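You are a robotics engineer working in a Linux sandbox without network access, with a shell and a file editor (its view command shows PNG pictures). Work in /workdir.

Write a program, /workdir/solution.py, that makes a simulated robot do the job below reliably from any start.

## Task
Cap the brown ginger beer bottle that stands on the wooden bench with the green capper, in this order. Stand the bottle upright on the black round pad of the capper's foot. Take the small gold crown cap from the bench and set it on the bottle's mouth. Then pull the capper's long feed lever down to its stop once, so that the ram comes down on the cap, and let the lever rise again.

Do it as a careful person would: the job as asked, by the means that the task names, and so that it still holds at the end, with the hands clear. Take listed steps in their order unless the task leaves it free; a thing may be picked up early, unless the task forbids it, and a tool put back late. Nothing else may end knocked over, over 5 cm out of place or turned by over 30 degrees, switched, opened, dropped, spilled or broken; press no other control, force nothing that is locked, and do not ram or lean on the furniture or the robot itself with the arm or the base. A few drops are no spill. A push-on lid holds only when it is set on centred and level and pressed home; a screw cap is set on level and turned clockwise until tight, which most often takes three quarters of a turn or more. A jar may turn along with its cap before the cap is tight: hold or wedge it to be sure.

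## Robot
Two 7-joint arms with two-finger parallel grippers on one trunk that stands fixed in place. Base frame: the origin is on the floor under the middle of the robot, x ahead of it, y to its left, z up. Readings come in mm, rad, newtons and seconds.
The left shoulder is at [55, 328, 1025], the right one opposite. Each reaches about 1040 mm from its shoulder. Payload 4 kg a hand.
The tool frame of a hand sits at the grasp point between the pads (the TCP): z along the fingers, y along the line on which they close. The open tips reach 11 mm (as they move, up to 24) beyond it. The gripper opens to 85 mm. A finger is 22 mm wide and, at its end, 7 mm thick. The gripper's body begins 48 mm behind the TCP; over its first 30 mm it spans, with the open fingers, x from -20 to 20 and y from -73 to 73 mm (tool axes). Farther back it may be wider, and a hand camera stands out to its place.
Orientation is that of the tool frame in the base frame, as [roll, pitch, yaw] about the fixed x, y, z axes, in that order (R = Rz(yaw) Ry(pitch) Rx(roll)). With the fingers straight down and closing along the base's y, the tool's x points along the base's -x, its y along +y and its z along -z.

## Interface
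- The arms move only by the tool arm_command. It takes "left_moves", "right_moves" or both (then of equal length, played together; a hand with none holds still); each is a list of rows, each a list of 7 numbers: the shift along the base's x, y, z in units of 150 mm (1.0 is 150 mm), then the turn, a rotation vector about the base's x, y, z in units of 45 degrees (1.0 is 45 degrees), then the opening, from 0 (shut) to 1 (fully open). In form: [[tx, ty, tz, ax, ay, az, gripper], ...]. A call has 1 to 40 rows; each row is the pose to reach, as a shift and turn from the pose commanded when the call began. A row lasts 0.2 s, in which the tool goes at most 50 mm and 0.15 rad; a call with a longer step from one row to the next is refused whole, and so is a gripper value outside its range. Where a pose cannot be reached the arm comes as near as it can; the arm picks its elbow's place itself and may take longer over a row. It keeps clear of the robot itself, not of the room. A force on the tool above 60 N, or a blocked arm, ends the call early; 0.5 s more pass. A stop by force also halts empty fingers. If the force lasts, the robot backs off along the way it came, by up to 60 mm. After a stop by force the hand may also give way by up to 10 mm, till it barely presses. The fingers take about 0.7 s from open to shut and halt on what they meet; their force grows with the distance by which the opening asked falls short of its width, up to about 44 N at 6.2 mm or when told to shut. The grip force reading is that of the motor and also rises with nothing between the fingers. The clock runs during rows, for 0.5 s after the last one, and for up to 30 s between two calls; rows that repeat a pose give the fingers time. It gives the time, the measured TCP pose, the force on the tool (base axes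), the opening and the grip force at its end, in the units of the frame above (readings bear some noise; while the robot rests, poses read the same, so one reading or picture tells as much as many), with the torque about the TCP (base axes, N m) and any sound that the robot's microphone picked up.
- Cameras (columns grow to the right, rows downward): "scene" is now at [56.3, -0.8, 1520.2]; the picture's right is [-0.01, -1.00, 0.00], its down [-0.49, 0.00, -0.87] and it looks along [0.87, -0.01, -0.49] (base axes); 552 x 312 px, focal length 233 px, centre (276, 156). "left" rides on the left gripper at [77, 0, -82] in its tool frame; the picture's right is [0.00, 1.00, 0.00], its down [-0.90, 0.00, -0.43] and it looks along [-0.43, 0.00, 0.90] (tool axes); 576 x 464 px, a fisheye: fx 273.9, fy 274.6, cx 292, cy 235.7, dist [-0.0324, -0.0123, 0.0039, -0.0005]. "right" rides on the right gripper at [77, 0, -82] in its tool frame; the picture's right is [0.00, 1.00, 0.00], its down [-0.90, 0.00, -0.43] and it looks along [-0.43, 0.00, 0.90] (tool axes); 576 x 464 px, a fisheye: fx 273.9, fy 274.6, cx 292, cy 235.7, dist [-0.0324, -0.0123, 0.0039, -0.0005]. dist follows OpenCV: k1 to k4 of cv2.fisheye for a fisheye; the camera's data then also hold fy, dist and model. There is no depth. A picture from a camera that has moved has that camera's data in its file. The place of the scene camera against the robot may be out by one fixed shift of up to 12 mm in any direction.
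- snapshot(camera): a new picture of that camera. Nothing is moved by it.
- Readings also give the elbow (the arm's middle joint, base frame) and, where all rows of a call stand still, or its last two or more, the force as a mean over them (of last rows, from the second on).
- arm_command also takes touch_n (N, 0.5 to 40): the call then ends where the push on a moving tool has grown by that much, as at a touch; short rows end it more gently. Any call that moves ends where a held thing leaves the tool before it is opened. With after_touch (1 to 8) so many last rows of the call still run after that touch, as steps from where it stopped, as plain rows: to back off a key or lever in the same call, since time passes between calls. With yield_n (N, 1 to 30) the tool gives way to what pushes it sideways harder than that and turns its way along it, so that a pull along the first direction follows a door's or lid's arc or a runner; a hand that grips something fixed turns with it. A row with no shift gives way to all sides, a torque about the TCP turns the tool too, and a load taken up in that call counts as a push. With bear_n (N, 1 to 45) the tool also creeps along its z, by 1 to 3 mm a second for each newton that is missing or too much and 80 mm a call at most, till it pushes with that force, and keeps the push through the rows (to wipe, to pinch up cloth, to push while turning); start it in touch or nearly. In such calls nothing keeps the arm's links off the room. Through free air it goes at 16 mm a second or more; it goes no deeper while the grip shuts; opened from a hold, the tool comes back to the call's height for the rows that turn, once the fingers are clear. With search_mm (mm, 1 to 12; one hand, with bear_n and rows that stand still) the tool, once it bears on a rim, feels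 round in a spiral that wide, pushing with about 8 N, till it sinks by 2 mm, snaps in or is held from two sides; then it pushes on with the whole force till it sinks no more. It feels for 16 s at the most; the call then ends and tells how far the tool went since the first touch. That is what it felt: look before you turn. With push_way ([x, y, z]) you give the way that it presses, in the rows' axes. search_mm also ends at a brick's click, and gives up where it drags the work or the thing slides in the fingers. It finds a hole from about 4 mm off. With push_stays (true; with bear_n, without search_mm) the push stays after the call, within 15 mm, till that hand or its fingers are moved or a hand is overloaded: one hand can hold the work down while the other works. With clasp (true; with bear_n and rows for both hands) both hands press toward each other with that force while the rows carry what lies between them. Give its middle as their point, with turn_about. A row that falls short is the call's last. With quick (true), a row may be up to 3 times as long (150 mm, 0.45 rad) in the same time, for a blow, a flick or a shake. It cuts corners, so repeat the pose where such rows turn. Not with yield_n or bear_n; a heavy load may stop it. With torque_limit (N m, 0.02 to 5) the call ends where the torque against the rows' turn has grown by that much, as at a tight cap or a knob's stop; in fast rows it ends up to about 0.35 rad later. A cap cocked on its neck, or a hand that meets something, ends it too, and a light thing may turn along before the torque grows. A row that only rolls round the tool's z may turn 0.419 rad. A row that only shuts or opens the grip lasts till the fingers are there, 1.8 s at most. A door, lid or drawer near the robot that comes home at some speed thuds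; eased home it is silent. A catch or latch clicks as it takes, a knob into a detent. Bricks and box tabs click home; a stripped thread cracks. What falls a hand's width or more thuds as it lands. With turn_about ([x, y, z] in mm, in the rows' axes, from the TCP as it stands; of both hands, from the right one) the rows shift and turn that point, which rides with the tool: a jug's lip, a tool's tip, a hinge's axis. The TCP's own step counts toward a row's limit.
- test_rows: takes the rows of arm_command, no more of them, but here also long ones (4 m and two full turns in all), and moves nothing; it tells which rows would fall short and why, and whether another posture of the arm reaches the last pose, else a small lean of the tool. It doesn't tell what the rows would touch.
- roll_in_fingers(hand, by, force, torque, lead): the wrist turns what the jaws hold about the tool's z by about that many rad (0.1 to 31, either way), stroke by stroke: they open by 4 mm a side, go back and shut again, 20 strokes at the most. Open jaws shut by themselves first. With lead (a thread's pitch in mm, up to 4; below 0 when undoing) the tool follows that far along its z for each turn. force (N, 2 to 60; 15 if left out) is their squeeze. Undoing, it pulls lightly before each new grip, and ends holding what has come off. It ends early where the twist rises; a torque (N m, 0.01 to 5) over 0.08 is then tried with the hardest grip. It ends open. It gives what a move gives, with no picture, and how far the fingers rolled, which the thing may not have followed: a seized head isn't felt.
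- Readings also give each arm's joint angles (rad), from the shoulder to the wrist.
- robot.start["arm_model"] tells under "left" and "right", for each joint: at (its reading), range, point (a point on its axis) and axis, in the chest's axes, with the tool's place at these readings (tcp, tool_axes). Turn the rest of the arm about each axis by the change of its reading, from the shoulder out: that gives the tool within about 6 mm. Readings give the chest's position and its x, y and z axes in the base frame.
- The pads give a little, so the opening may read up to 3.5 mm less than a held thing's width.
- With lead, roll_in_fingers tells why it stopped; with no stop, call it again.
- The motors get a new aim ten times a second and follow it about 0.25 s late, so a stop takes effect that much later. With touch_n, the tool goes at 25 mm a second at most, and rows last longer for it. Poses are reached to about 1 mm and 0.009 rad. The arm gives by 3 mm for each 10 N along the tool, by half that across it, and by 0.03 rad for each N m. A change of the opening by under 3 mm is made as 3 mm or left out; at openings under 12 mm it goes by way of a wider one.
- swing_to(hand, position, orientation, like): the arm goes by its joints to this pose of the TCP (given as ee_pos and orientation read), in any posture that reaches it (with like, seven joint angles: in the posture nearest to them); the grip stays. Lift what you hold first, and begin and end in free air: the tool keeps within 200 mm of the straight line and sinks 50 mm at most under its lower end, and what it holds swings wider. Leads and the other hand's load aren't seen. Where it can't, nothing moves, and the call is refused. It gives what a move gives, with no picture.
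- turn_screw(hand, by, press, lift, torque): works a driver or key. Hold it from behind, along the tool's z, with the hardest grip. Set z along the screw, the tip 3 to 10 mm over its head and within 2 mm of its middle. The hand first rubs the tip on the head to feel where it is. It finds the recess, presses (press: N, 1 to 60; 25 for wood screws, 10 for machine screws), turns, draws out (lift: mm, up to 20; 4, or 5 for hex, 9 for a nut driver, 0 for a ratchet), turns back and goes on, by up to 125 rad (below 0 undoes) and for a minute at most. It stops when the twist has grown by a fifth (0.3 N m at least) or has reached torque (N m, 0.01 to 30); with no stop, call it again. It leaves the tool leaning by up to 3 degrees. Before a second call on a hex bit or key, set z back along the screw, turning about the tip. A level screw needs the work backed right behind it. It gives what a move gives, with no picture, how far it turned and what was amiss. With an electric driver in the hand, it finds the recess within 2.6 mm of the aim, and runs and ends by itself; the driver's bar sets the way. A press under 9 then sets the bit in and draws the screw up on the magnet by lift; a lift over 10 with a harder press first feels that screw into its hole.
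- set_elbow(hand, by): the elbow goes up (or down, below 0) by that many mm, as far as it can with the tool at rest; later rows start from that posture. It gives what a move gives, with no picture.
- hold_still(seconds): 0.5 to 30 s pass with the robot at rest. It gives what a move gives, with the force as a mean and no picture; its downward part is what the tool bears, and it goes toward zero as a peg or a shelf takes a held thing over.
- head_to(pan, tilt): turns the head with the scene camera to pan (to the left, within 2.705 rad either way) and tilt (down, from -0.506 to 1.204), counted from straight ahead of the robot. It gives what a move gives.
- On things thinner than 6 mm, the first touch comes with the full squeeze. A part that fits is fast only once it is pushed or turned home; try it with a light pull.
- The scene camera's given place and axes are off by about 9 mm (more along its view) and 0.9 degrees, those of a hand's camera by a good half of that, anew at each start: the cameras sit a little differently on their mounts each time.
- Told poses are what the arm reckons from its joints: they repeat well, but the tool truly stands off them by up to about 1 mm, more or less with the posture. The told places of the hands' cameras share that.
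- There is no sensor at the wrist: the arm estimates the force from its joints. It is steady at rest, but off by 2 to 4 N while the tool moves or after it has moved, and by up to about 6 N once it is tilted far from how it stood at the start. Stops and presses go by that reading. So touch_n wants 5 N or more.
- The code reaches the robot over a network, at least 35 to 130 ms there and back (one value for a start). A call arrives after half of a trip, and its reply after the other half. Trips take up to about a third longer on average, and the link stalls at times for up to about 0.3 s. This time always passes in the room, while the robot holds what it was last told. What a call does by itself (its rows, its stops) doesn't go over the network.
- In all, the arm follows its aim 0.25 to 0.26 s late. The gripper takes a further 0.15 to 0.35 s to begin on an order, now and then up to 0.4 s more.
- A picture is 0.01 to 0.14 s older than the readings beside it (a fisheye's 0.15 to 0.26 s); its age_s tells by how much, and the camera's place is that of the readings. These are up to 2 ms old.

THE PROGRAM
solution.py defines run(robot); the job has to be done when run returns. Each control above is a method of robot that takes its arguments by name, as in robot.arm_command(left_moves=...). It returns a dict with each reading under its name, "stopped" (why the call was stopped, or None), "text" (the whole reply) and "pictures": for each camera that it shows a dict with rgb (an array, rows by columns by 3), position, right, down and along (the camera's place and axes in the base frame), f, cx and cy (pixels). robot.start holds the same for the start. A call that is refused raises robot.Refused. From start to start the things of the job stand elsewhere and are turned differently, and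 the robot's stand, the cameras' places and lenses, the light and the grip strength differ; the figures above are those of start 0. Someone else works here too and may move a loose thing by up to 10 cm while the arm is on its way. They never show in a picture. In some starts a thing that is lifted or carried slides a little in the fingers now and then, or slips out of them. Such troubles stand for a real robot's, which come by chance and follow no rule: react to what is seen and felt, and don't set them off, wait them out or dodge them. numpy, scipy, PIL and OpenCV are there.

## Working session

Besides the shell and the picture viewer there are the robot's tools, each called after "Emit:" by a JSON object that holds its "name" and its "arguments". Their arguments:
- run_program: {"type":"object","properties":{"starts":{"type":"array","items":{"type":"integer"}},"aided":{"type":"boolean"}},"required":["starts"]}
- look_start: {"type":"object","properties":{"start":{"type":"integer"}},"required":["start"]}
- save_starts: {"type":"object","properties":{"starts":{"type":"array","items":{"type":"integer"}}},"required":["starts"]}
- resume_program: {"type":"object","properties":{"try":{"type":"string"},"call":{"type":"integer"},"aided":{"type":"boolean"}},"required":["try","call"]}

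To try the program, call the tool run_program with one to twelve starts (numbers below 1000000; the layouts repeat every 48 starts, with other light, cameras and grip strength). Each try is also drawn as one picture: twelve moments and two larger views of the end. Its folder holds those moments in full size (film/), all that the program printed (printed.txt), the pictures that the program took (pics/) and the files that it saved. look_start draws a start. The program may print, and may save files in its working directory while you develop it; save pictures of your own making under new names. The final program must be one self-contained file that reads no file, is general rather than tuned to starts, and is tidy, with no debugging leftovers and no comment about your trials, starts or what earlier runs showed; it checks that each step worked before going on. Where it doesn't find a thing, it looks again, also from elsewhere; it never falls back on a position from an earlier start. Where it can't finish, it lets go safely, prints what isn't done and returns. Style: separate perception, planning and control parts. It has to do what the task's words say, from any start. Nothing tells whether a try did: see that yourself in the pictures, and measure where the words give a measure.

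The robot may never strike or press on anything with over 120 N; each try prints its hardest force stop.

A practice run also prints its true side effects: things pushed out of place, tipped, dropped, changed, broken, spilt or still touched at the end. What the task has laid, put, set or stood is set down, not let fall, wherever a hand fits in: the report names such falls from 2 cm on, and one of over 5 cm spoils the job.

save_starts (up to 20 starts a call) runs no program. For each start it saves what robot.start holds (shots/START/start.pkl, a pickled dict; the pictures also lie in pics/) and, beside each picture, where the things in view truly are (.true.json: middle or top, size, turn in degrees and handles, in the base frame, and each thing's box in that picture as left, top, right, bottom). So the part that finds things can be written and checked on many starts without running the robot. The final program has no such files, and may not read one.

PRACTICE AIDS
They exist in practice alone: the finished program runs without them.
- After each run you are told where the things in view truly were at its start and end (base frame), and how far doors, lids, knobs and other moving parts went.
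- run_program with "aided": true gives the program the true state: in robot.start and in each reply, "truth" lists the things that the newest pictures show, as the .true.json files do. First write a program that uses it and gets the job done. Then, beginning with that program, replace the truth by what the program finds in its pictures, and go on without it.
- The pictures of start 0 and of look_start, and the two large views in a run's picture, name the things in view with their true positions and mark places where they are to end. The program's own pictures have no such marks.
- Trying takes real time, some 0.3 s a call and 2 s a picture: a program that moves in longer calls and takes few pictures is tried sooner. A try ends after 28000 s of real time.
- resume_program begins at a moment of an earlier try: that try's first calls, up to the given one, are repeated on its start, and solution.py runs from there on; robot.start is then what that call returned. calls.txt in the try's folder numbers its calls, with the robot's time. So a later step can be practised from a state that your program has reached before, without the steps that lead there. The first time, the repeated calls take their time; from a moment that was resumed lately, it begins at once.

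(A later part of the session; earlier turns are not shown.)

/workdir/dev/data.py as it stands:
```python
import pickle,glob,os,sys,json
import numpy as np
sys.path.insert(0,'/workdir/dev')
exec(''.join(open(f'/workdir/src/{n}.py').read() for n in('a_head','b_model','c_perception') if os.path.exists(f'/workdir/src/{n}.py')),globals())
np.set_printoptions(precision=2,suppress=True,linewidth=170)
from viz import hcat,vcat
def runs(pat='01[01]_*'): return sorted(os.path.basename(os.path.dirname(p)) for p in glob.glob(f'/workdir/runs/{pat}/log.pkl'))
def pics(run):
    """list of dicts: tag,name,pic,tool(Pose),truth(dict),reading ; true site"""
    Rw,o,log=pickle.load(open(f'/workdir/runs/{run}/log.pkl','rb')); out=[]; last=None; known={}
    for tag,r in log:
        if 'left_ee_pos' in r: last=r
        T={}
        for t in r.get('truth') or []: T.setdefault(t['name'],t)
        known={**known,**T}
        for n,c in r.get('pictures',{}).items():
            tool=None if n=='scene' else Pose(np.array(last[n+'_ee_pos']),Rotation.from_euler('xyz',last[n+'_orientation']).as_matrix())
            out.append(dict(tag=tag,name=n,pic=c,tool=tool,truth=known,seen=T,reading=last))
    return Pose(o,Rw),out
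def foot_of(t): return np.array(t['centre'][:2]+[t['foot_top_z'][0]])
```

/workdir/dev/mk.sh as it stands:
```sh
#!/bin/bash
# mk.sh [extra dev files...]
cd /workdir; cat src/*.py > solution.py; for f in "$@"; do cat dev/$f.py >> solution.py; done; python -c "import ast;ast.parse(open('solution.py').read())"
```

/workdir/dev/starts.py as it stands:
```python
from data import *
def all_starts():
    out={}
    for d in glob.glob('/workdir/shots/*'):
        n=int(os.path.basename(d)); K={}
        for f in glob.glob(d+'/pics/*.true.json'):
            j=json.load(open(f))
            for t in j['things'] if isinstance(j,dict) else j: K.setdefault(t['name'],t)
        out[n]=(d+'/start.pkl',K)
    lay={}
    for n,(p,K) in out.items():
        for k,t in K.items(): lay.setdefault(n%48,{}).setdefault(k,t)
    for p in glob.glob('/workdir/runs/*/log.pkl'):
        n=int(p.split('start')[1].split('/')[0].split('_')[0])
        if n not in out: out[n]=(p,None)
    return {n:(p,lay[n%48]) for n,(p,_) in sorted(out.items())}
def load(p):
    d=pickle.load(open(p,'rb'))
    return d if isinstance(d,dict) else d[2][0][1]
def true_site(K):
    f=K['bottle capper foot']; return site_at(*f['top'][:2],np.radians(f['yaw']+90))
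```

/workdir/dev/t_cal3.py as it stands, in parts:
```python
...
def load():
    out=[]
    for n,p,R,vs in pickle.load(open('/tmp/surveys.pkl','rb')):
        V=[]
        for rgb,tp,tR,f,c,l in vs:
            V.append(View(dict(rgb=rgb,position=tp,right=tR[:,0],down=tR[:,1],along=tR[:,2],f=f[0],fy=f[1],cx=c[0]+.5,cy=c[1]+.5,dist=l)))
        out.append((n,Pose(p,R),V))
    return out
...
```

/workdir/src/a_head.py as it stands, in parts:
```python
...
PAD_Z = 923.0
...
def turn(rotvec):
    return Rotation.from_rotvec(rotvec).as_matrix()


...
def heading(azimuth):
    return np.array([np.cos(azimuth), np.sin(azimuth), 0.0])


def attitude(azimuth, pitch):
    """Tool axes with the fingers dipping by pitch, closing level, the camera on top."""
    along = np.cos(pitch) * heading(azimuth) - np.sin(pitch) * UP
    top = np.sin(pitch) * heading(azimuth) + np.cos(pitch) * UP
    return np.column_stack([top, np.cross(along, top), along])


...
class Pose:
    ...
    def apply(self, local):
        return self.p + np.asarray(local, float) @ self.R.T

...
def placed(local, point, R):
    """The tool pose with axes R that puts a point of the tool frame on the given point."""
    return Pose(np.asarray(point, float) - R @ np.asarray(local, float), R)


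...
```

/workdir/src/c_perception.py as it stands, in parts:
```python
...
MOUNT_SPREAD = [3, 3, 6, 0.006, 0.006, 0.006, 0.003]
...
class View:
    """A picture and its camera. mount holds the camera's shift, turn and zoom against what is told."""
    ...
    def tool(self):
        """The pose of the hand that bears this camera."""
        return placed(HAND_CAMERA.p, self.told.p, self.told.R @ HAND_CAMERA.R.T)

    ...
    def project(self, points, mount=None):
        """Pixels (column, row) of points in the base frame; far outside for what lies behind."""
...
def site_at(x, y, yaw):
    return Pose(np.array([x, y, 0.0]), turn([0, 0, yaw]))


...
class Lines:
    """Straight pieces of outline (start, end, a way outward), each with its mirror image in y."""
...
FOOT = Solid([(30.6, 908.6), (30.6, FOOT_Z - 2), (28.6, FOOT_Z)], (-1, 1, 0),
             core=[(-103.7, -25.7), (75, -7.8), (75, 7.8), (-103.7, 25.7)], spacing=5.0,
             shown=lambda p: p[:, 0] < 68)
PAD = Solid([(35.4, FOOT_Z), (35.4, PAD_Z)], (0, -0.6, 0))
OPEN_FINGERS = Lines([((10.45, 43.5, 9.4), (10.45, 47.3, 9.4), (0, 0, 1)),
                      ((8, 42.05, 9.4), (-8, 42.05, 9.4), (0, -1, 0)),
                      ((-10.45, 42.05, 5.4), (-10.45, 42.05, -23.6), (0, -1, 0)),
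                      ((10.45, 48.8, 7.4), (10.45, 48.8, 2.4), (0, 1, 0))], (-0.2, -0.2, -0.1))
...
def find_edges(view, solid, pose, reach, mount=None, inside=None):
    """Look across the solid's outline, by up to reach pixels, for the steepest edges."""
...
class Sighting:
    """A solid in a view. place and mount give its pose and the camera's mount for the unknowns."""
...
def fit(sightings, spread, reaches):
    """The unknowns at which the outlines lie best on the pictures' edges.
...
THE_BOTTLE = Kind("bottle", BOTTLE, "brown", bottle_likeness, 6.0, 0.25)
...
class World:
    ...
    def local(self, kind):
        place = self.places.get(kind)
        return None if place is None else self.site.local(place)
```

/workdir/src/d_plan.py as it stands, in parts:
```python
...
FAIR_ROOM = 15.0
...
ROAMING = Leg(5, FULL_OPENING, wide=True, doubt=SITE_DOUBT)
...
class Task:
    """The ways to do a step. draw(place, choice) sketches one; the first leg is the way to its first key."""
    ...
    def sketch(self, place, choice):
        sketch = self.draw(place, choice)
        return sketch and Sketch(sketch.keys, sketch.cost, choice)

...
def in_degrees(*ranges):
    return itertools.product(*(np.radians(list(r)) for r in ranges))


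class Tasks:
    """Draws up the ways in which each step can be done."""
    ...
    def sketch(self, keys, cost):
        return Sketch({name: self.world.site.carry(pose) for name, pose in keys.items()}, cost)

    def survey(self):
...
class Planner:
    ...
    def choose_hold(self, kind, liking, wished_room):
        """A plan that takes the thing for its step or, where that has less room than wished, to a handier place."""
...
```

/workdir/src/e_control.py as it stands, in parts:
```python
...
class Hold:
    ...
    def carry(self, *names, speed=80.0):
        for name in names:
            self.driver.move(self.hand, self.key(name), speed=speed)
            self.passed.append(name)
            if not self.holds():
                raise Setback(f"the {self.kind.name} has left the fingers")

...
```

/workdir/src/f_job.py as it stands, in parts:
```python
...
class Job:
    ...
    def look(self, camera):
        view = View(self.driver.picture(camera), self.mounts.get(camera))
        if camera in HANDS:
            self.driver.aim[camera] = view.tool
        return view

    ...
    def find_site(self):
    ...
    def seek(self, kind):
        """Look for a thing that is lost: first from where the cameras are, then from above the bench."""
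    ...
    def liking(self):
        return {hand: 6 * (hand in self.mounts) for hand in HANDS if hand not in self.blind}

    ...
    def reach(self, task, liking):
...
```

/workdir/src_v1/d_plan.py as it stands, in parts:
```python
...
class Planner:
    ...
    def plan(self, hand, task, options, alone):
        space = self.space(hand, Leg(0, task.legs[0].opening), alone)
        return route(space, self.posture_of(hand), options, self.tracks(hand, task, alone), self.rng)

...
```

View /tmp/rect.png

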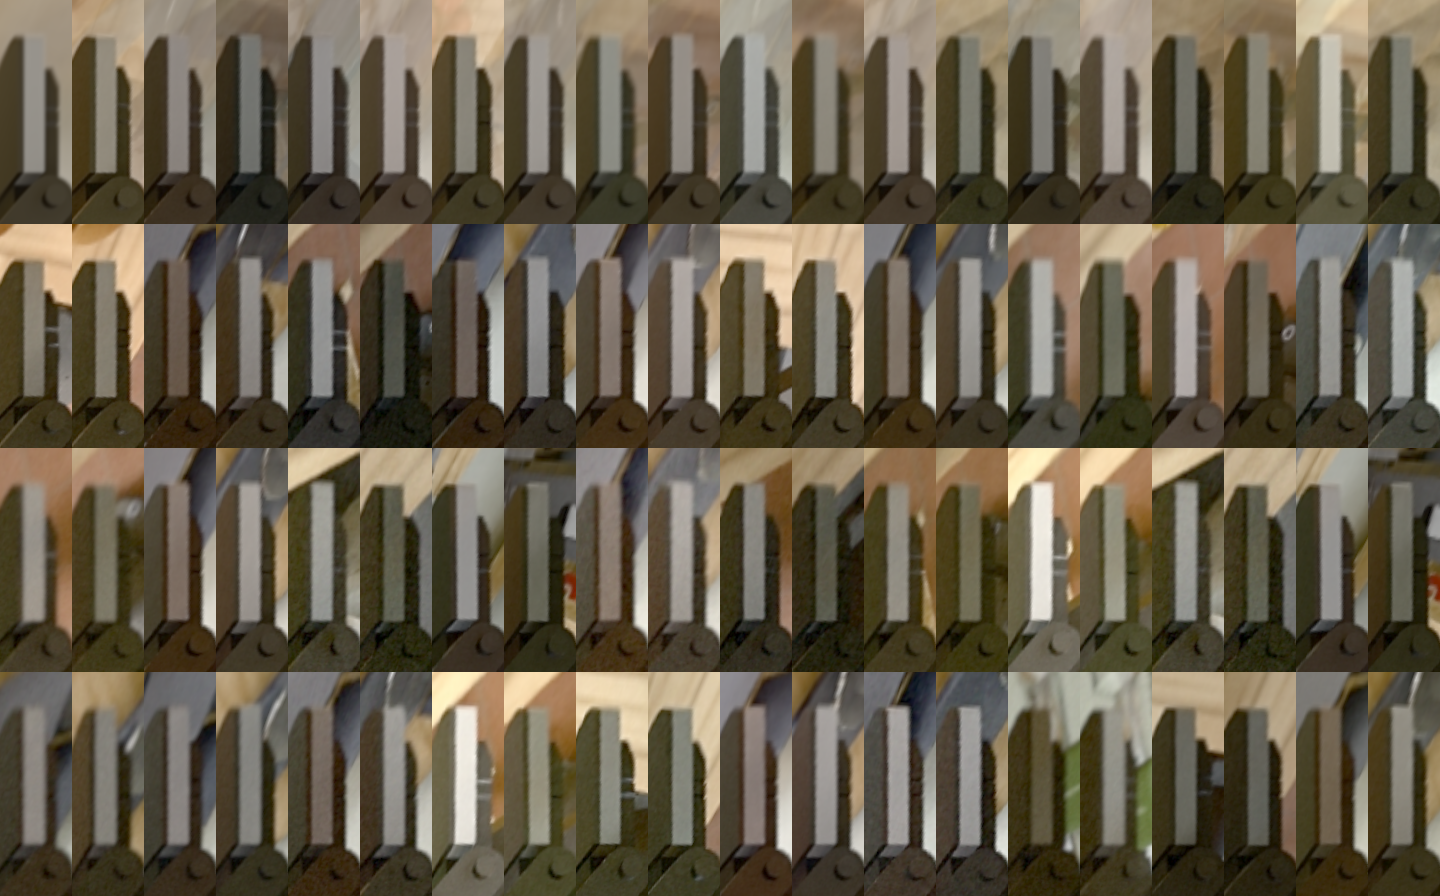

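```bash
cd /workdir/dev; cat > t_cal5.py <<'EOF'
from t_cal3 import *
from multiprocessing import Pool
SV=load()
def model(g):
    yi,yo,zn,yf,zt,yl=g
    back=[((10.45,yi,4),(10.45,yi,-24),(0,-1,0)),((10.45,yo,-5),(10.45,yo,-24),(0,1,0)),((10.45,44.8,zn),(10.45,48.2,zn),(0,0,-1))]
    dark=[((7,yf,zt),(-8,yf,zt),(0,-1,0)),((-10.45,yl,5.4),(-10.45,yl,-23.6),(0,-1,0))]
    return back,dark
def cal(vs,S,g,pin,dup=3,usedark=True):
    back,dark=model(g); B=Lines(back[:2]+dup*back[2:],(.3,.3,.2)); D=Lines(dark,(-.2,-.2,-.1))
    place=lambda x:S.carry(site_at(*x[7:10])); mount=lambda x:x[:7]
    sg=[Sighting(v,FOOT,place,v.green,mount,10) for v in vs]+[Sighting(v,B,lambda x,v=v:v.tool,None,mount,13) for v in vs]+[Sighting(v,PAD,place,None,mount,12) for v in vs]
    if usedark: sg+=[Sighting(v,D,lambda x,v=v:v.tool,None,mount,11) for v in vs]
    x,sh=fit(sg,MOUNT_SPREAD+([.3,.3,0.01] if pin else [15,15,.05])+[.3,.3,.3,.3],(22,14,7,3,2.5))
    res=[]
    for L,bl in [(l,(.3,.3,.2)) for l in back]+[(l,(-.2,-.2,-.1)) for l in dark]:
        num=den=0
        for v in vs:
            e=find_edges(v,Lines([L],bl),v.tool,2.5,x[:7]); o=((e.pixels-v.project(v.tool.apply(e.points),x[:7]))*e.normals).sum(1); num+=(o*e.weights).sum(); den+=e.weights.sum()
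        res.append(num/max(den,1e-6))
    return x,np.reshape(sh,(-1,3)).mean(1),res
def f(a): k,g,pin,kw=a; n,S,vs=SV[k]; return cal(vs,S,g,pin,**kw)
SC=np.array([1]*3+[1000]*4+[1,1,1000,1,1,1,1])
def go(g,pin,**kw):
    with Pool(2) as p: R=p.map(f,[(k,g,pin,kw) for k in range(len(SV))])
    X,Sh,Re=(np.array([r[i] for r in R]) for i in range(3))
    print('pin' if pin else 'free',kw,g); print(' mean',X.mean(0)*SC); print(' sd  ',X.std(0)*SC); print(' res',np.median(Re,0),Re.std(0),'share min',Sh.min(0))
    e=np.linalg.norm(X[:,7:9],axis=1); print(' err rms %.2f'%np.sqrt((e**2).mean()),[(SV[k][0],X[k,7:9].round(1).tolist()) for k in np.argsort(-e)[:6]])
    return X
if __name__=='__main__':
    g=[44,49,-27,42.05,9.4,42.05]
    go(g,True); go(g,False); go(g,False,usedark=False)
EOF
python t_cal5.py
```

```text
pin {} [44, 49, -27, 42.05, 9.4, 42.05]
 mean [ 0.07  0.71 -0.16  2.39  1.34 -1.8  -0.85 -0.16  0.12  0.67 -0.05 -0.02 -0.13  0.15]
 sd   [3.15 2.66 4.99 6.55 6.1  5.68 0.93 0.49 0.47 2.55 0.11 0.08 0.09 0.11]
 res [ 0.13  0.14  0.13 -0.01  0.05] [0.11 0.12 0.09 0.11 0.29] share min [0.67 0.63 0.68 0.2 ]
 err rms 0.71 [('033_start1022l', [-1.3, -0.3]), ('033_start1011r', [-0.6, -1.1]), ('025_start160r', [0.5, 1.1]), ('021_start97r', [0.9, -0.7]), ('033_start1010r', [-0.3, 1.1]), ('024_start160r', [0.3, 1.1])]
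free {} [44, 49, -27, 42.05, 9.4, 42.05]
 mean [ 0.11  0.72 -0.11  2.55  1.04 -1.68 -1.22 -0.33  0.3   0.96 -0.06 -0.03 -0.14  0.15]
 sd   [3.24 2.66 5.   6.46 6.11 5.5  1.13 1.33 1.14 2.43 0.13 0.08 0.09 0.11]
 res [ 0.13  0.14  0.14 -0.02  0.05] [0.11 0.11 0.09 0.11 0.29] share min [0.67 0.62 0.69 0.2 ]
 err rms 1.80 [('035_start43', [4.7, 0.0]), ('023_start117l', [-1.9, 4.2]), ('020_start117l', [-1.8, 3.6]), ('021_start97r', [2.9, -2.0]), ('023_start97r', [2.7, -2.0]), ('020_start98r', [-3.1, -0.0])]
free {'usedark': False} [44, 49, -27, 42.05, 9.4, 42.05]
 mean [-0.16  1.09  0.03  3.34  1.51 -1.3  -1.45 -0.32  0.31  0.47 -0.06  0.   -0.14  0.13]
 sd   [3.1  2.86 4.44 7.31 6.4  5.63 1.45 1.34 1.14 4.55 0.12 0.   0.09 0.15]
 res [ 0.14  0.14  0.13 -0.04  0.05] [0.14 0.16 0.34 0.58 0.48] share min [0.67 0.5  0.69]
 err rms 1.82 [('023_start117l', [-2.4, 4.4]), ('035_start43', [4.9, 0.2]), ('020_start117l', [-2.0, 3.7]), ('021_start97r', [2.9, -1.9]), ('023_start97r', [2.7, -2.0]), ('020_start98r', [-3.1, -0.0])]
```

```bash
cd /workdir; dev/mk.sh spy; sed -n '/def survey/,/def bottle/p' src/d_plan.py; grep -n "def survey_keys" -A22 src/d_plan.py; grep -n "^BOTTLE_IN_HAND\|^BODY_GRIP\|^BOTTLE_LIFT" src/*.py
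```

```text
def survey_keys(choice):
    """Key poses (site frame) from which a hand's camera sees the capper's foot, rolled three ways."""
    azimuth, pitch, roll, distance = choice

    def view(more_pitch, more_roll, nearer):
        R = attitude(azimuth, pitch + more_pitch) @ turn([0, 0, roll + more_roll])
        return placed([0, 0, distance - nearer], [-20, 0, PAD_Z], R)
    return {"first": view(0.1, -0.9, 0), "second": view(-0.1, 0, 0), "third": view(0.1, 0.9, 20)}


def bottle_keys(foot, choice):
    def survey(self):
        def draw(bottle, choice):
            return self.sketch(survey_keys(choice), 4 * abs(choice[0]) + 25 * hides_foot(bottle, choice[0]))

        def hides_foot(bottle, azimuth):
            line = np.linspace(60, 200, 8)[:, None] * -heading(azimuth)
            return bottle is not None and np.linalg.norm((line - bottle)[:, :2], axis=1).min() < 58
        choices = [(azimuth, pitch, roll, distance)
                   for azimuth, roll in in_degrees(range(-75, 76, 15), (0, 90, 180, 270))
                   for pitch, distance in ((0.8, 410), (1.0, 350))]
        return Task(draw, self.world.local(THE_BOTTLE), choices, 3 * [ROAMING])

    def view(self, target, pitches, distance):
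        def draw(place, choice):
            azimuth, pitch, roll = choice
            R = attitude(azimuth, pitch) @ turn([0, 0, roll])
            return self.sketch({"look": placed([0, 0, distance], place, R)}, 4 * abs(azimuth) + roll)
        choices = list(in_degrees(range(-90, 91, 15), pitches, (0, 180)))
        return Task(draw, np.array(target, float), choices, [ROAMING])

    def bottle(self, foot):
252:def survey_keys(choice):
253-    """Key poses (site frame) from which a hand's camera sees the capper's foot, rolled three ways."""
254-    azimuth, pitch, roll, distance = choice
255-
256-    def view(more_pitch, more_roll, nearer):
257-        R = attitude(azimuth, pitch + more_pitch) @ turn([0, 0, roll + more_roll])
258-        return placed([0, 0, distance - nearer], [-20, 0, PAD_Z], R)
259-    return {"first": view(0.1, -0.9, 0), "second": view(-0.1, 0, 0), "third": view(0.1, 0.9, 20)}
260-
261-
262-def bottle_keys(foot, choice):
263-    """Key poses (site frame) that take the bottle by its body from where it stands to the pad."""
264-    take, put, pitch, back, stand_off = choice
265-
266-    def held(point, azimuth):
267-        return placed(BOTTLE_IN_HAND, point + BODY_GRIP_HEIGHT * UP, attitude(azimuth, pitch))
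268-    high = BENCH_Z + BOTTLE_LIFT
269-    lifted = np.array([foot[0], foot[1], high])
270-    grip, stood = held(foot, take), held(PAD_Z * UP, put)
271-    return {"look": grip.shifted(-stand_off * heading(take) + 200 * UP),
272-            "near": grip.shifted(-66 * heading(take) + 8 * UP),
273-            "grip": grip,
274-            "lifted": held(lifted, take),
src/d_plan.py:11:BODY_GRIP_HEIGHT = 85.0
src/d_plan.py:14:BOTTLE_IN_HAND = np.array([0.0, 0.0, 3.0])
src/d_plan.py:15:BOTTLE_LIFT = 31.0
```

Emit:
{"name": "run_program", "arguments": {"starts": [43], "aided": true}}

```text
start 43: the program ran to its end; ended at 179 s after 97 calls; force stops 0; side effects: none; picture: runs/037_start43/film.png
truly, at the start (base frame, mm): ginger beer bottle middle [631.0, 276.0, 1011.0], turned 109.0 degrees; bottle capper foot top [792.0, 255.0, 923.0], turned -45.0 degrees; left ginger beer bottle's neck top [631.0, 276.0, 1111.0], turned 109.0 degrees; bottle capper lever middle [818.0, 234.0, 1378.0], turned to -0.0 degrees (shut 0.0, open 85.0); jam jar middle [468.0, -421.0, 1209.0], turned -143.0 degrees; jam jar middle [392.0, -492.0, 1209.0], turned -179.0 degrees; jam jar middle [540.0, -344.0, 1209.0], turned -159.0 degrees; fruit press plate middle [474.0, 516.0, 1250.0], slid to 0.0 (shut 0.0, open 172.0); jam jar middle [537.0, -494.0, 1209.0], turned -113.0 degrees; fruit press crank middle [440.0, 482.0, 1312.0], turned to 0.0 degrees (shut 0.0, open 360.0); jam jar middle [611.0, -274.0, 1209.0], turned -179.0 degrees; jam jar middle [610.0, -424.0, 1209.0], turned -118.0 degrees; food tin middle [470.0, -419.0, 895.0], turned 180.0 degrees; food tin middle [393.0, -491.0, 895.0], turned -89.0 degrees; food tin middle [537.0, -347.0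, 895.0], turned -180.0 degrees; jam jar middle [680.0, -351.0, 1209.0], turned -85.0 degrees
truly, at the end (base frame, mm): ginger beer bottle middle [796.0, 259.0, 1029.0], turned 109.0 degrees; bottle capper foot top [792.0, 255.0, 923.0], turned -45.0 degrees; left ginger beer bottle's neck top [796.0, 259.0, 1129.0], turned 109.0 degrees; bottle capper lever middle [818.0, 234.0, 1378.0], turned to -0.0 degrees (shut 0.0, open 85.0); capper ram middle [792.0, 255.0, 1232.0], slid to 0.0 (shut 0.0, open 50.0); pickle jar middle [894.0, 425.0, 1549.0], turned -84.0 degrees; pickle jar middle [965.0, 353.0, 1549.0], turned -5.0 degrees; pickle jar middle [1036.0, 278.0, 1549.0], turned -21.0 degrees; can crusher ram middle [1004.0, -14.0, 1166.0], slid to -0.0 (shut 0.0, open 115.0); fruit press crank middle [440.0, 482.0, 1312.0], turned to 0.0 degrees (shut 0.0, open 360.0); jam jar middle [611.0, -274.0, 1209.0], turned -179.0 degrees; fruit press plate middle [474.0, 516.0, 1250.0], slid to 0.0 (shut 0.0, open 172.0); can crusher lever middle [1030.0, -34.0, 1346.0], turned to -0.0 degrees (shut 0.0, open 85.0)
truly, parts that move: bottle capper lever turns from 0 (shut) to 85 (open) degrees: -0 at the start, -0 to 54.8 on the way, -0 at the end; fruit press plate slides from 0 (shut) to 172 (open) mm: 0 at the start, 0 to 0 on the way, 0 at the end; fruit press crank turns from 0 (shut) to 360 (open) degrees: 0 at the start, 0 to 0 on the way, 0 at the end; capper ram slides from 0 (shut) to 50 (open) mm: -0 at the start, -0 to 32.2 on the way, 0 at the end; can crusher ram slides from 0 (shut) to 115 (open) mm: -0 at the start, -0 to -0 on the way, -0 at the end; can crusher lever turns from 0 (shut) to 85 (open) degrees: -0 at the start, -0 to -0 on the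 way, -0 at the end; hops jar clip turns from 0 (shut) to 80 (open) degrees: -0 at the start, -0 to -0 on the way, -0 at the end; hops jar lid turns from 0 (shut) to 125 (open) degrees: -0 at the start, -0 to -0 on the way, -0 at the end
Sr75 Br46 [17]w59.2 [36]stood [ 0.7 -0.3] [3.5 0.7] Cr27 Cr27 [46]w32.4 SLID cap [-5.7 -1.8  2.3] tilt 16 [69]capped (array([  0.,   0., 104.]), 0) Ll40a [87]pulled [-75. -20.   0.] a54.5 13@52.7 11@54.4 15@54.5 22@54.6 27@54.7 32@54.8 35@54.8 Vr80 
[97] Done: the bottle stands capped on the pad. 
 t=179.1
```

```bash
cd /workdir; dev/mk.sh; cmp solution.py dev/cand_034.py && echo clean; cd dev; python lg.py 037_start43 5 90 | cut -c1-190
```

```text
clean
5 arm_command:follow<arrive         r t18.3 p[-380.1   49.  1146.7] F[ 0. -0.  1.] w85.1 n12
6 arm_command:follow<arrive         r t20.3 p[-275.1   -4.2 1244.3] F[2. 1. 0.] w85.1 n7
7 arm_command:survey<come_to        r t21.5 p[-275.5   -4.1 1244.4] F[ 4.  2. -0.] w85.1 n3
8 snapshot:survey<come_to            tle[ -99.  129. 1011.]t0 cap[-228. -321.  908.]t0
9 arm_command:survey<come_to        r t24.1 p[-334.    -3.8 1187.6] F[1. 3. 0.] w85.1 n10
10 snapshot:survey<come_to            tle[ -99.  129. 1011.]t0 cap[-228. -321.  908.]t0
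11 arm_command:survey<come_to        r t26.7 p[-262.5   -3.2 1228.2] F[ 2.  1. -1.] w85.1 n10
12 snapshot:survey<come_to            tle[ -99.  129. 1011.]t0 cap[-228. -321.  908.]t0
13 arm_command:follow<arrive         r t32.3 p[-204.8   94.3 1197.9] F[ 3.  0. -2.] w85.1 n12
14 arm_command:follow<arrive         r t34.0 p[-207.5  129.7 1192.2] F[ 0.  3. -1.] w85.1 n6
15 snapshot:come_to<fetch             tle[ -99.  129. 1011.]t0 cap[-228. -321.  908.]t0
16 arm_command:come_to<fetch         r t37.9 p[-163.   129.   999.6] F[ 1.  1. -2.] w85.1 n15
17 snapshot:come_to<fetch             tle[ -99.  129. 1011.]t0
18 arm_command:take<take             r t41.5 p[-98.3 129.  991.8] F[ 2.  3. -1.] w85.1 n15
19 arm_command:take<take             r t43.4 p[-98.5 128.5 991.7] F[2. 3. 0.] w59.2 n1
20 snapshot:watch<stand_bottle        tle[ -98.  129. 1011.]t0 in[17. -1. -9.]
21 arm_command:stand_bottle<stand_botr t45.0 p[ -96.5  129.3 1018.4] F[-0.  2. -8.] w59.2 n5
22 snapshot:watch<stand_bottle        tle[ -96.  130. 1038.]t0 in[18. -1. -9.]
23 arm_command:carry_bottle<stand_botr t46.1 p[ -96.4  128.3 1019. ] F[-0.  2. -8.] w59.2 n2
24 snapshot:watch<carry_bottle        tle[ -96.  129. 1038.]t0 in[17. -0. -8.]
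25 arm_command:carry_bottle<stand_botr t53.1 p[ -71.     0.7 1019.8] F[ 2.  3. -7.] w59.2 n28
26 snapshot:watch<carry_bottle        tle[ -71.    1. 1039.]t0 in[17. -1. -8.]
27 arm_command:carry_bottle<stand_botr t57.0 p[   2.6    0.1 1012.2] F[ 3.  2. -7.] w58.9 n16
28 snapshot:watch<carry_bottle        tle[   4.    1. 1031.]t0 in[17. -1. -8.]
29 arm_command:stand_bottle<stand_botr t59.2 p[   3.7    0.1 1010.3] F[ 1.  2. -4.] w58.9 n8
30 arm_command:stand_bottle<stand_botr t60.2 p[   3.7   -0.  1010.2] F[ 2.  2. -1.] w58.9 n2
31 arm_command:stand_bottle<stand_botr t61.8 p[   3.6   -0.4 1010.4] F[-1.  2. -8.] w58.9 n5
32 arm_command:open_hand<stand_bottler t63.9 p[   4.2    0.1 1016.9] F[-0.  2. -0.] w85.1 n1
33 arm_command:stand_bottle<stand_botr t65.8 p[ -65.     0.5 1024.8] F[3. 4. 0.] w85.1 n7
34 snapshot:stand_bottle<stand_bottle tle[   4.    1. 1029.]t0
35 arm_command:stand_bottle<stand_botr t68.3 p[ -82.2    0.2 1119.3] F[ 1.  2. -2.] w85.1 n9
36 snapshot:stand_bottle<stand_bottle tle[   4.    1. 1029.]t0 cap[-228. -321.  908.]t0
37 snapshot:set_cap<set_cap           tle[   4.    1. 1029.]t0 cap[-228. -321.  908.]t0
38 arm_command:arrive<arrive         r t70.9 p[ -82.2    0.1 1119.2] F[ 1.  2. -2.] w44.5 n1
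39 arm_command:follow<arrive         r t77.2 p[-140.   -64.2 1548.5] F[ 2.  1. -5.] w44.5 n28
40 arm_command:follow<arrive         r t81.7 p[-141.2 -236.8 1070.5] F[-1.  3. -0.] w44.5 n20
41 arm_command:follow<arrive         r t83.9 p[-242.3 -294.5  997.7] F[-0.  0. -1.] w44.5 n8
42 snapshot:come_to<fetch             tle[   4.    1. 1029.]t0 cap[-228. -321.  908.]t0
43 arm_command:follow<arrive         r t86.0 p[-245.6 -284.7  995.9] F[-1.  3. -0.] w44.5 n3
44 snapshot:come_to<fetch             tle[   4.    1. 1029.]t0 cap[-228. -321.  908.]t0
45 arm_command:come_to<fetch         r t88.2 p[-232.2 -310.4  939.5] F[ 0.  2. -1.] w44.5 n7
46 snapshot:come_to<fetch             tle[   4.    1. 1029.]t0 cap[-228. -321.  908.]t0 in[-22.   1.  25.]
47 arm_command:take<take             r t89.6 p[-232.6 -310.6  933.9] F[2. 1. 1.] w44.5 n3
48 arm_command:take<take             r t91.5 p[-232.1 -310.3  927. ] F[0. 3. 1.] w44.5 n9 STOP  the force on the tool changed b
49 arm_command:take<take             r t92.8 p[-232.1 -310.1  927.1] F[-1.  2.  0.] w44.5 n5 STOP  the force on the tool changed b
50 arm_command:take<take             r t94.0 p[-232.2 -310.1  928.1] F[-1.  2. -1.] w44.5 n3
51 arm_command:take<take             r t95.6 p[-232.4 -310.6  928.3] F[ 0.  2. -2.] w32.4 n1
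52 arm_command:set_cap<set_cap       r t97.2 p[-232.  -311.5  958.4] F[-0.  3. -1.] w32.4 n5
53 snapshot:watch<set_cap             tle[   4.    1. 1029.]t0 cap[-227. -323.  939.]t1 in[-11.   1.  20.]
54 arm_command:set_cap<set_cap       r t98.5 p[-231.6 -309.6  968.7] F[-1.  0. -1.] w32.4 n3
55 arm_command:set_cap<set_cap       r t103.6 p[-127.8    0.6  979.4] F[-1.  1.  0.] w32.0 n23
56 arm_command:seat_cap<set_cap      r t106.2 p[ -83.     0.3 1092.1] F[ 1.  2. -0.] w32.0 n10
57 snapshot:watch<seat_cap            tle[   4.    1. 1029.]t0 cap[ -64.    1. 1071.]t16 in[-17.  -0.  23.]
58 arm_command:seat_cap<set_cap      r t108.2 p[ -60.7    0.6 1156.4] F[ 0.  2. -2.] w32.0 n7
59 snapshot:watch<seat_cap            tle[   4.    1. 1029.]t0 cap[ -42.    1. 1135.]t15 in[-17.  -1.  23.]
60 arm_command:seat_cap<set_cap      r t110.1 p[ -49.6    0.4 1149.4] F[ 1.  2. -1.] w32.0 n6
61 snapshot:watch<seat_cap            tle[   4.    1. 1029.]t0 cap[ -27.    1. 1133.]t29 in[-16.  -1.  23.]
62 arm_command:seat_cap<set_cap      r t112.2 p[ -20.     0.2 1153.1] F[-1.  1.  1.] w32.0 n7
63 arm_command:seat_cap<set_cap      r t114.7 p[  -8.1   -0.5 1157.1] F[-3.  2. -2.] w32.0 n10
64 arm_command:seat_cap<set_cap      r t116.7 p[  -7.6   -0.4 1156.7] F[2. 1. 5.] w32.0 n7
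65 arm_command:seat_cap<set_cap      r t117.6 p[  -7.6   -0.4 1156.7] F[2. 1. 5.] w32.0 n2
66 arm_command:seat_cap<set_cap      r t119.0 p[  -7.6   -0.4 1156.8] F[-0.  1. -0.] w32.0 n4
67 arm_command:open_hand<set_cap     r t120.9 p[  -6.3   -0.2 1158.1] F[-1.  3.  0.] w43.9 n1
68 arm_command:set_cap<set_cap       r t123.5 p[ -97.6    0.  1151.6] F[ 2. -0. -1.] w43.9 n10
69 snapshot:set_cap<set_cap           tle[   6.   -0. 1029.]t0 cap[   6.   -0. 1133.]t0
70 arm_command:follow<arrive         r t132.2 p[-226.6  -73.3 1645.2] F[ 0.  1. -4.] w43.9 n18
71 arm_command:arrive<arrive         l t133.6 p[-238.7  352.7 1129.2] F[-0. -0. -1.] w60.5 n1
72 arm_command:follow<arrive         l t136.6 p[-191.5  186.8 1199.2] F[-2. -1.  1.] w60.5 n12
73 arm_command:follow<arrive         l t139.6 p[ -77.1   65.5 1359.5] F[-1.  1. -0.] w60.5 n12
74 arm_command:follow<arrive         l t141.8 p[ -25.5   48.2 1467.6] F[-0. -1.  2.] w60.5 n8
75 arm_command:take<pull_lever       l t144.4 p[  -1.3  -29.2 1440.9] F[-2.  0.  2.] w60.5 n10 a-1.6 r164 L-0.0
76 arm_command:take<pull_lever       l t145.9 p[  -5.9  -30.5 1441. ] F[-4. -0.  2.] w23.6 n1 a-0.0 r164 L-0.0
77 arm_command:pull_lever<pull_lever l t150.1 p[-117.2  -29.9 1372.3] F[ 0. -4.  9.] w23.9 n18 a46.5 r164 L46.4
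78 arm_command:pull_lever<pull_lever l t151.4 p[-122.3  -30.  1365.1] F[-0. -5. 10.] w23.9 n4 a49.5 r164 L49.5
79 arm_command:pull_lever<pull_lever l t152.6 p[-124.3  -30.1 1361.7] F[-1. -3. 10.] w23.9 n3 a50.9 r164 L50.8
80 arm_command:pull_lever<pull_lever l t153.8 p[-126.4  -30.  1357.8] F[-1. -4.  9.] w23.9 n3 a52.4 r164 L52.3
81 arm_command:pull_lever<pull_lever l t154.9 p[-126.9  -30.  1356.9] F[ 0. -4. 12.] w24.5 n3 a52.8 r164 L52.7
82 arm_command:pull_lever<pull_lever l t156.1 p[-129.   -29.7 1352.2] F[-0. -4. 10.] w24.5 n3 a54.5 r164 L54.4
83 arm_command:pull_lever<pull_lever l t157.2 p[-129.   -29.6 1351.8] F[ 2. -5. 14.] w24.8 n3 a54.7 r164 L54.5
84 arm_command:pull_lever<pull_lever l t158.4 p[-129.   -29.3 1351.2] F[ 6. -8. 20.] w25.6 n3 a54.8 r163 L54.6
85 arm_command:pull_lever<pull_lever l t159.5 p[-128.9  -28.9 1350.7] F[ 7. -9. 24.] w26.5 n3 a54.9 r163 L54.7
86 arm_command:pull_lever<pull_lever l t160.7 p[-128.9  -28.2 1350.2] F[  9. -10.  29.] w26.8 n3 a55.1 r163 L54.8
87 arm_command:pull_lever<pull_lever l t161.8 p[-129.   -27.1 1349.2] F[11. -8. 32.] w27.5 n3 a55.4 r163 L54.8
88 arm_command:let_go                l t167.0 p[  -6.6  -27.4 1438.3] F[-12.  11.   1.] w23.6 n23
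89 arm_command:let_go                l t169.2 p[  -6.6  -27.4 1438.3] F[-2.  0.  2.] w60.5 n1
90 arm_command:let_go                l t171.0 p[ -25.6   48.1 1467.3] F[0. 0. 3.] w60.5 n6
```

```bash
cd /workdir/dev; cat > t_cal6.py <<'EOF'
from data import *
from starts import all_starts,true_site
import cv2
A=all_starts()
def V(p,m=None):
    j=json.load(open(p[:-4]+'.json')); j['rgb']=cv2.imread(p)[...,::-1].copy(); return j
out=[]
for d in sorted(glob.glob('/workdir/runs/03[45]_*')):
    n=int(d.split('start')[1]); S=true_site(A[n][1])
    ps=[p for p in sorted(glob.glob(d+'/pics/*.png')) if not os.path.basename(p).startswith('000') and 'scene' not in p]
    if len({p.split('_')[-1] for p in ps[:5]})==1: out.append((os.path.basename(d),S.p,S.R,[V(p) for p in ps[:5]],[],None))
for run in runs('0[23]*'):
    try: S,P=pics(run)
    except Exception as e: continue
    n=int(run.split('start')[1].split('_')[0]); S=true_site(A[n][1]) if n in A else S
    sv=[p for p in P if p['tag'].startswith('snapshot:survey')][:3]
    if len(sv)<3: continue
    h=sv[0]['name']; i0=next(i for i,p in enumerate(P) if p is sv[2])
    rest=[p for p in P[i0+1:] if p['name']==h and p['tag'].startswith('snapshot')]
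    k=next((i for i,p in enumerate(rest) if 'watch' in p['tag']),None)
    if k is None or k<2 or rest[k-1]['reading'][h+'_gripper_width']<80: continue
    after=[p for p in rest if p['tag'].startswith('snapshot:stand_bottle')][-2:]
    tb=after[-1]['truth'].get('ginger beer bottle') if after else None
    out.append((run+h[0],S.p,S.R,[p['pic'] for p in sv+rest[k-2:k]],[p['pic'] for p in after],tb and foot_of(tb)))
pickle.dump(out,open('/tmp/surveys5.pkl','wb')); print(len(out))
EOF
python t_cal6.py; cat > t_cal7.py <<'EOF'
from data import *
from multiprocessing import Pool
D=pickle.load(open('/tmp/surveys5.pkl','rb'))
def cal(vs,S,per=None,reaches=(22,14,7,3,2.5),m0=np.zeros(7)):
    place=lambda x:S.carry(site_at(*x[7:10])); mount=lambda x:m0+x[:7]
    def pl(k):
        if not per: return place
        return lambda x:Pose(x[13+6*k:16+6*k]+vs[k].tool.p-turn(x[16+6*k:19+6*k])@vs[k].tool.p,turn(x[16+6*k:19+6*k])).carry(place(x))
    sg=[Sighting(v,FOOT,pl(k),v.green,mount,10) for k,v in enumerate(vs)]+[Sighting(v,OPEN_FINGERS,lambda x,v=v:v.tool,None,mount,11) for v in vs]+[Sighting(v,PAD,pl(k),None,mount,12) for k,v in enumerate(vs)]
    x,sh=fit(sg,MOUNT_SPREAD+[15,15,.05,.3,.3,.3]+(len(vs)*([per[0]]*3+[per[1]]*3) if per else []),reaches)
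    return x,sh
def f(a):
    k,idx,per=a; n,p,R,pics_,after,tb=D[k]; S=Pose(p,R); vs=[View(q) for q in pics_]
    x,sh=cal([vs[i] for i in idx],S,per); return x[:13],sh[:len(idx)]
def go(idx,per=None):
    with Pool(2) as p: R=p.map(f,[(k,idx,per) for k in range(len(D))])
    X=np.array([r[0] for r in R]); e=np.linalg.norm(X[:,7:9],axis=1)
    print(idx,per,'mean',X[:,7:9].mean(0),'rms %.2f'%np.sqrt((e**2).mean()),[(D[k][0][4:],X[k,7:9].round(1).tolist()) for k in np.argsort(-e)[:6]],flush=True); return X
if __name__=='__main__':
    go([0,1,2]); go([0,1,2],(0.5,0.002)); go([0,1,2,3]); go([0,1,2,3,4]); go([0,1,2,3,4],(0.5,0.002))
EOF
time python t_cal7.py
```

```text
65
[0, 1, 2] None mean [-0.22  0.3 ] rms 1.92 [('start43r', [5.2, 0.1]), ('start43', [4.7, -0.0]), ('start117l', [-1.9, 4.1]), ('start117l', [-1.7, 3.5]), ('start97r', [2.9, -2.0]), ('start97r', [2.7, -2.0])]
[0, 1, 2] (0.5, 0.002) mean [-0.02  0.17] rms 1.68 [('start43r', [4.2, -0.0]), ('start43', [4.0, -0.0]), ('start117l', [-1.3, 3.3]), ('start97r', [2.9, -2.0]), ('start97r', [2.6, -2.1]), ('start117l', [-1.2, 2.8])]
[0, 1, 2, 3] None mean [-0.24  0.27] rms 1.87 [('start43r', [5.0, 0.0]), ('start43', [4.6, -0.0]), ('start117l', [-1.8, 3.7]), ('start117l', [-1.6, 3.1]), ('start97r', [2.8, -2.0]), ('start97r', [2.7, -2.0])]
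[0, 1, 2, 3, 4] None mean [-0.31  0.21] rms 1.81 [('start43r', [4.9, -0.2]), ('start43', [4.5, -0.2]), ('start97r', [2.8, -2.1]), ('start97r', [2.7, -2.0]), ('start98r', [-3.1, 0.1]), ('start1022l', [-3.1, -0.2])]
[0, 1, 2, 3, 4] (0.5, 0.002) mean [-0.45  0.1 ] rms 1.55 [('start97r', [3.0, -2.0]), ('start97r', [2.1, -2.4]), ('start43r', [2.8, -0.7]), ('start1022l', [-2.8, -0.1]), ('start43', [2.7, -0.7]), ('start1026r', [-1.5, 2.3])]
real	1m56.199s
user	3m36.971s
sys	0m3.321s
```

```bash
cd /workdir; cat > dev/x_wide.py <<'EOF'
def survey_keys(choice):
    azimuth, pitch, roll, distance = choice
    def view(more_pitch, more_roll, nearer):
        R = attitude(azimuth, pitch + more_pitch) @ turn([0, 0, roll + more_roll])
        return placed([0, 0, distance - nearer], [-20, 0, PAD_Z], R)
    return {"first": view(0.1, -1.45, 0), "b": view(0.1, -0.9, 0), "second": view(-0.1, 0, 0), "third": view(0.1, 0.9, 20), "e": view(0.1, 1.45, 20)}
def _survey(self):
    def draw(bottle, choice):
        return self.sketch(survey_keys(choice), 4 * abs(choice[0]) + 25 * hides_foot(bottle, choice[0]))
    def hides_foot(bottle, azimuth):
        line = np.linspace(60, 200, 8)[:, None] * -heading(azimuth)
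        return bottle is not None and np.linalg.norm((line - bottle)[:, :2], axis=1).min() < 58
    choices = [(azimuth, pitch, roll, distance) for azimuth, roll in in_degrees(range(-75, 76, 15), (0, 90, 180, 270)) for pitch, distance in ((0.8, 410), (1.0, 350))]
    return Task(draw, self.world.local(THE_BOTTLE), choices, 5 * [ROAMING])
Tasks.survey=_survey
def HOOK(job):
    job.find_site(); job.done=1
    job.seek(THE_BOTTLE); plan=job.planner.choose_hold(THE_BOTTLE, job.liking(), FAIR_ROOM); hand=plan.hand
    job.survey(hand)
    for dist in (240,170):
        try:
            job.reach(job.planner.tasks.view((-20,0,PAD_Z),(45,60),dist),{hand:0}); job.look(hand)
        except Setback as e: SAY('no',dist)
EOF
dev/mk.sh spy x_wide; sed -n '/^class Task/,/^def /p;/^class Leg/,/^ROAMING/p' src/d_plan.py | head -90
```

```text
class Leg:
    """The way from one key pose to the next: how often to check it, and what the hand may come near.

    With `wide`, the arm keeps off every place to which the loose bottle may have been moved.
    With a `grip_height`, the hand carries the bottle, held that far above its foot.
    """
    samples: int
    opening: float
    near: tuple = ()
    met: tuple = ()
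    without: tuple = ()
    wide: bool = False
    doubt: float = 0.0
    grip_height: float = 0.0


ROAMING = Leg(5, FULL_OPENING, wide=True, doubt=SITE_DOUBT)
class Task:
    """The ways to do a step. draw(place, choice) sketches one; the first leg is the way to its first key."""
    draw: object
    place: np.ndarray
    choices: list
    legs: list
    width: float = 0.0
    detour: str = None

    def sketch(self, place, choice):
        sketch = self.draw(place, choice)
        return sketch and Sketch(sketch.keys, sketch.cost, choice)

    @cached_property
    def sketches(self):
        return [s for s in (self.sketch(self.place, choice) for choice in self.choices) if s]


@dataclass
class Plan:
    """A sketch for one hand, with the trail of postures that leads there and that of the other arm."""
    hand: str
    sketch: Sketch
    posture: np.ndarray
    room: float
    score: float
    trail: np.ndarray = None
    task: Task = None
    aside: np.ndarray = None
    place: np.ndarray = None


def appraise(arm, sketches, q, legs):
class Tasks:
    """Draws up the ways in which each step can be done."""

    def __init__(self, world):
        self.world = world

    def sketch(self, keys, cost):
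        return Sketch({name: self.world.site.carry(pose) for name, pose in keys.items()}, cost)

    def survey(self):
        def draw(bottle, choice):
            return self.sketch(survey_keys(choice), 4 * abs(choice[0]) + 25 * hides_foot(bottle, choice[0]))

        def hides_foot(bottle, azimuth):
            line = np.linspace(60, 200, 8)[:, None] * -heading(azimuth)
            return bottle is not None and np.linalg.norm((line - bottle)[:, :2], axis=1).min() < 58
        choices = [(azimuth, pitch, roll, distance)
                   for azimuth, roll in in_degrees(range(-75, 76, 15), (0, 90, 180, 270))
                   for pitch, distance in ((0.8, 410), (1.0, 350))]
        return Task(draw, self.world.local(THE_BOTTLE), choices, 3 * [ROAMING])

    def view(self, target, pitches, distance):
        def draw(place, choice):
            azimuth, pitch, roll = choice
            R = attitude(azimuth, pitch) @ turn([0, 0, roll])
            return self.sketch({"look": placed([0, 0, distance], place, R)}, 4 * abs(azimuth) + roll)
        choices = list(in_degrees(range(-90, 91, 15), pitches, (0, 180)))
        return Task(draw, np.array(target, float), choices, [ROAMING])

    def bottle(self, foot):
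        def draw(place, choice):
            keys = bottle_keys(place, choice)
            room = bottle_room(*(keys[name].apply(BOTTLE_IN_HAND) - BODY_GRIP_HEIGHT * UP
                                 for name in ("lifted", "drawn", "before", "over")))
            if room.min() < min(LEAST_ROOM, room[0] - 0.5):
                return None
            take, put, _, back, stand_off = choice
            cost = 3 * abs(put) + 2 * abs(take - put) + back / 40 + (110 - stand_off) / 10
            return self.sketch(keys, cost + max(0.0, 16 - room[6:].min()))
        choices = [(*c, *more) for c in in_degrees(range(-135, 136, 15), (-50, -35, -20, 0, 20, 35, 50), (12, 27))
```

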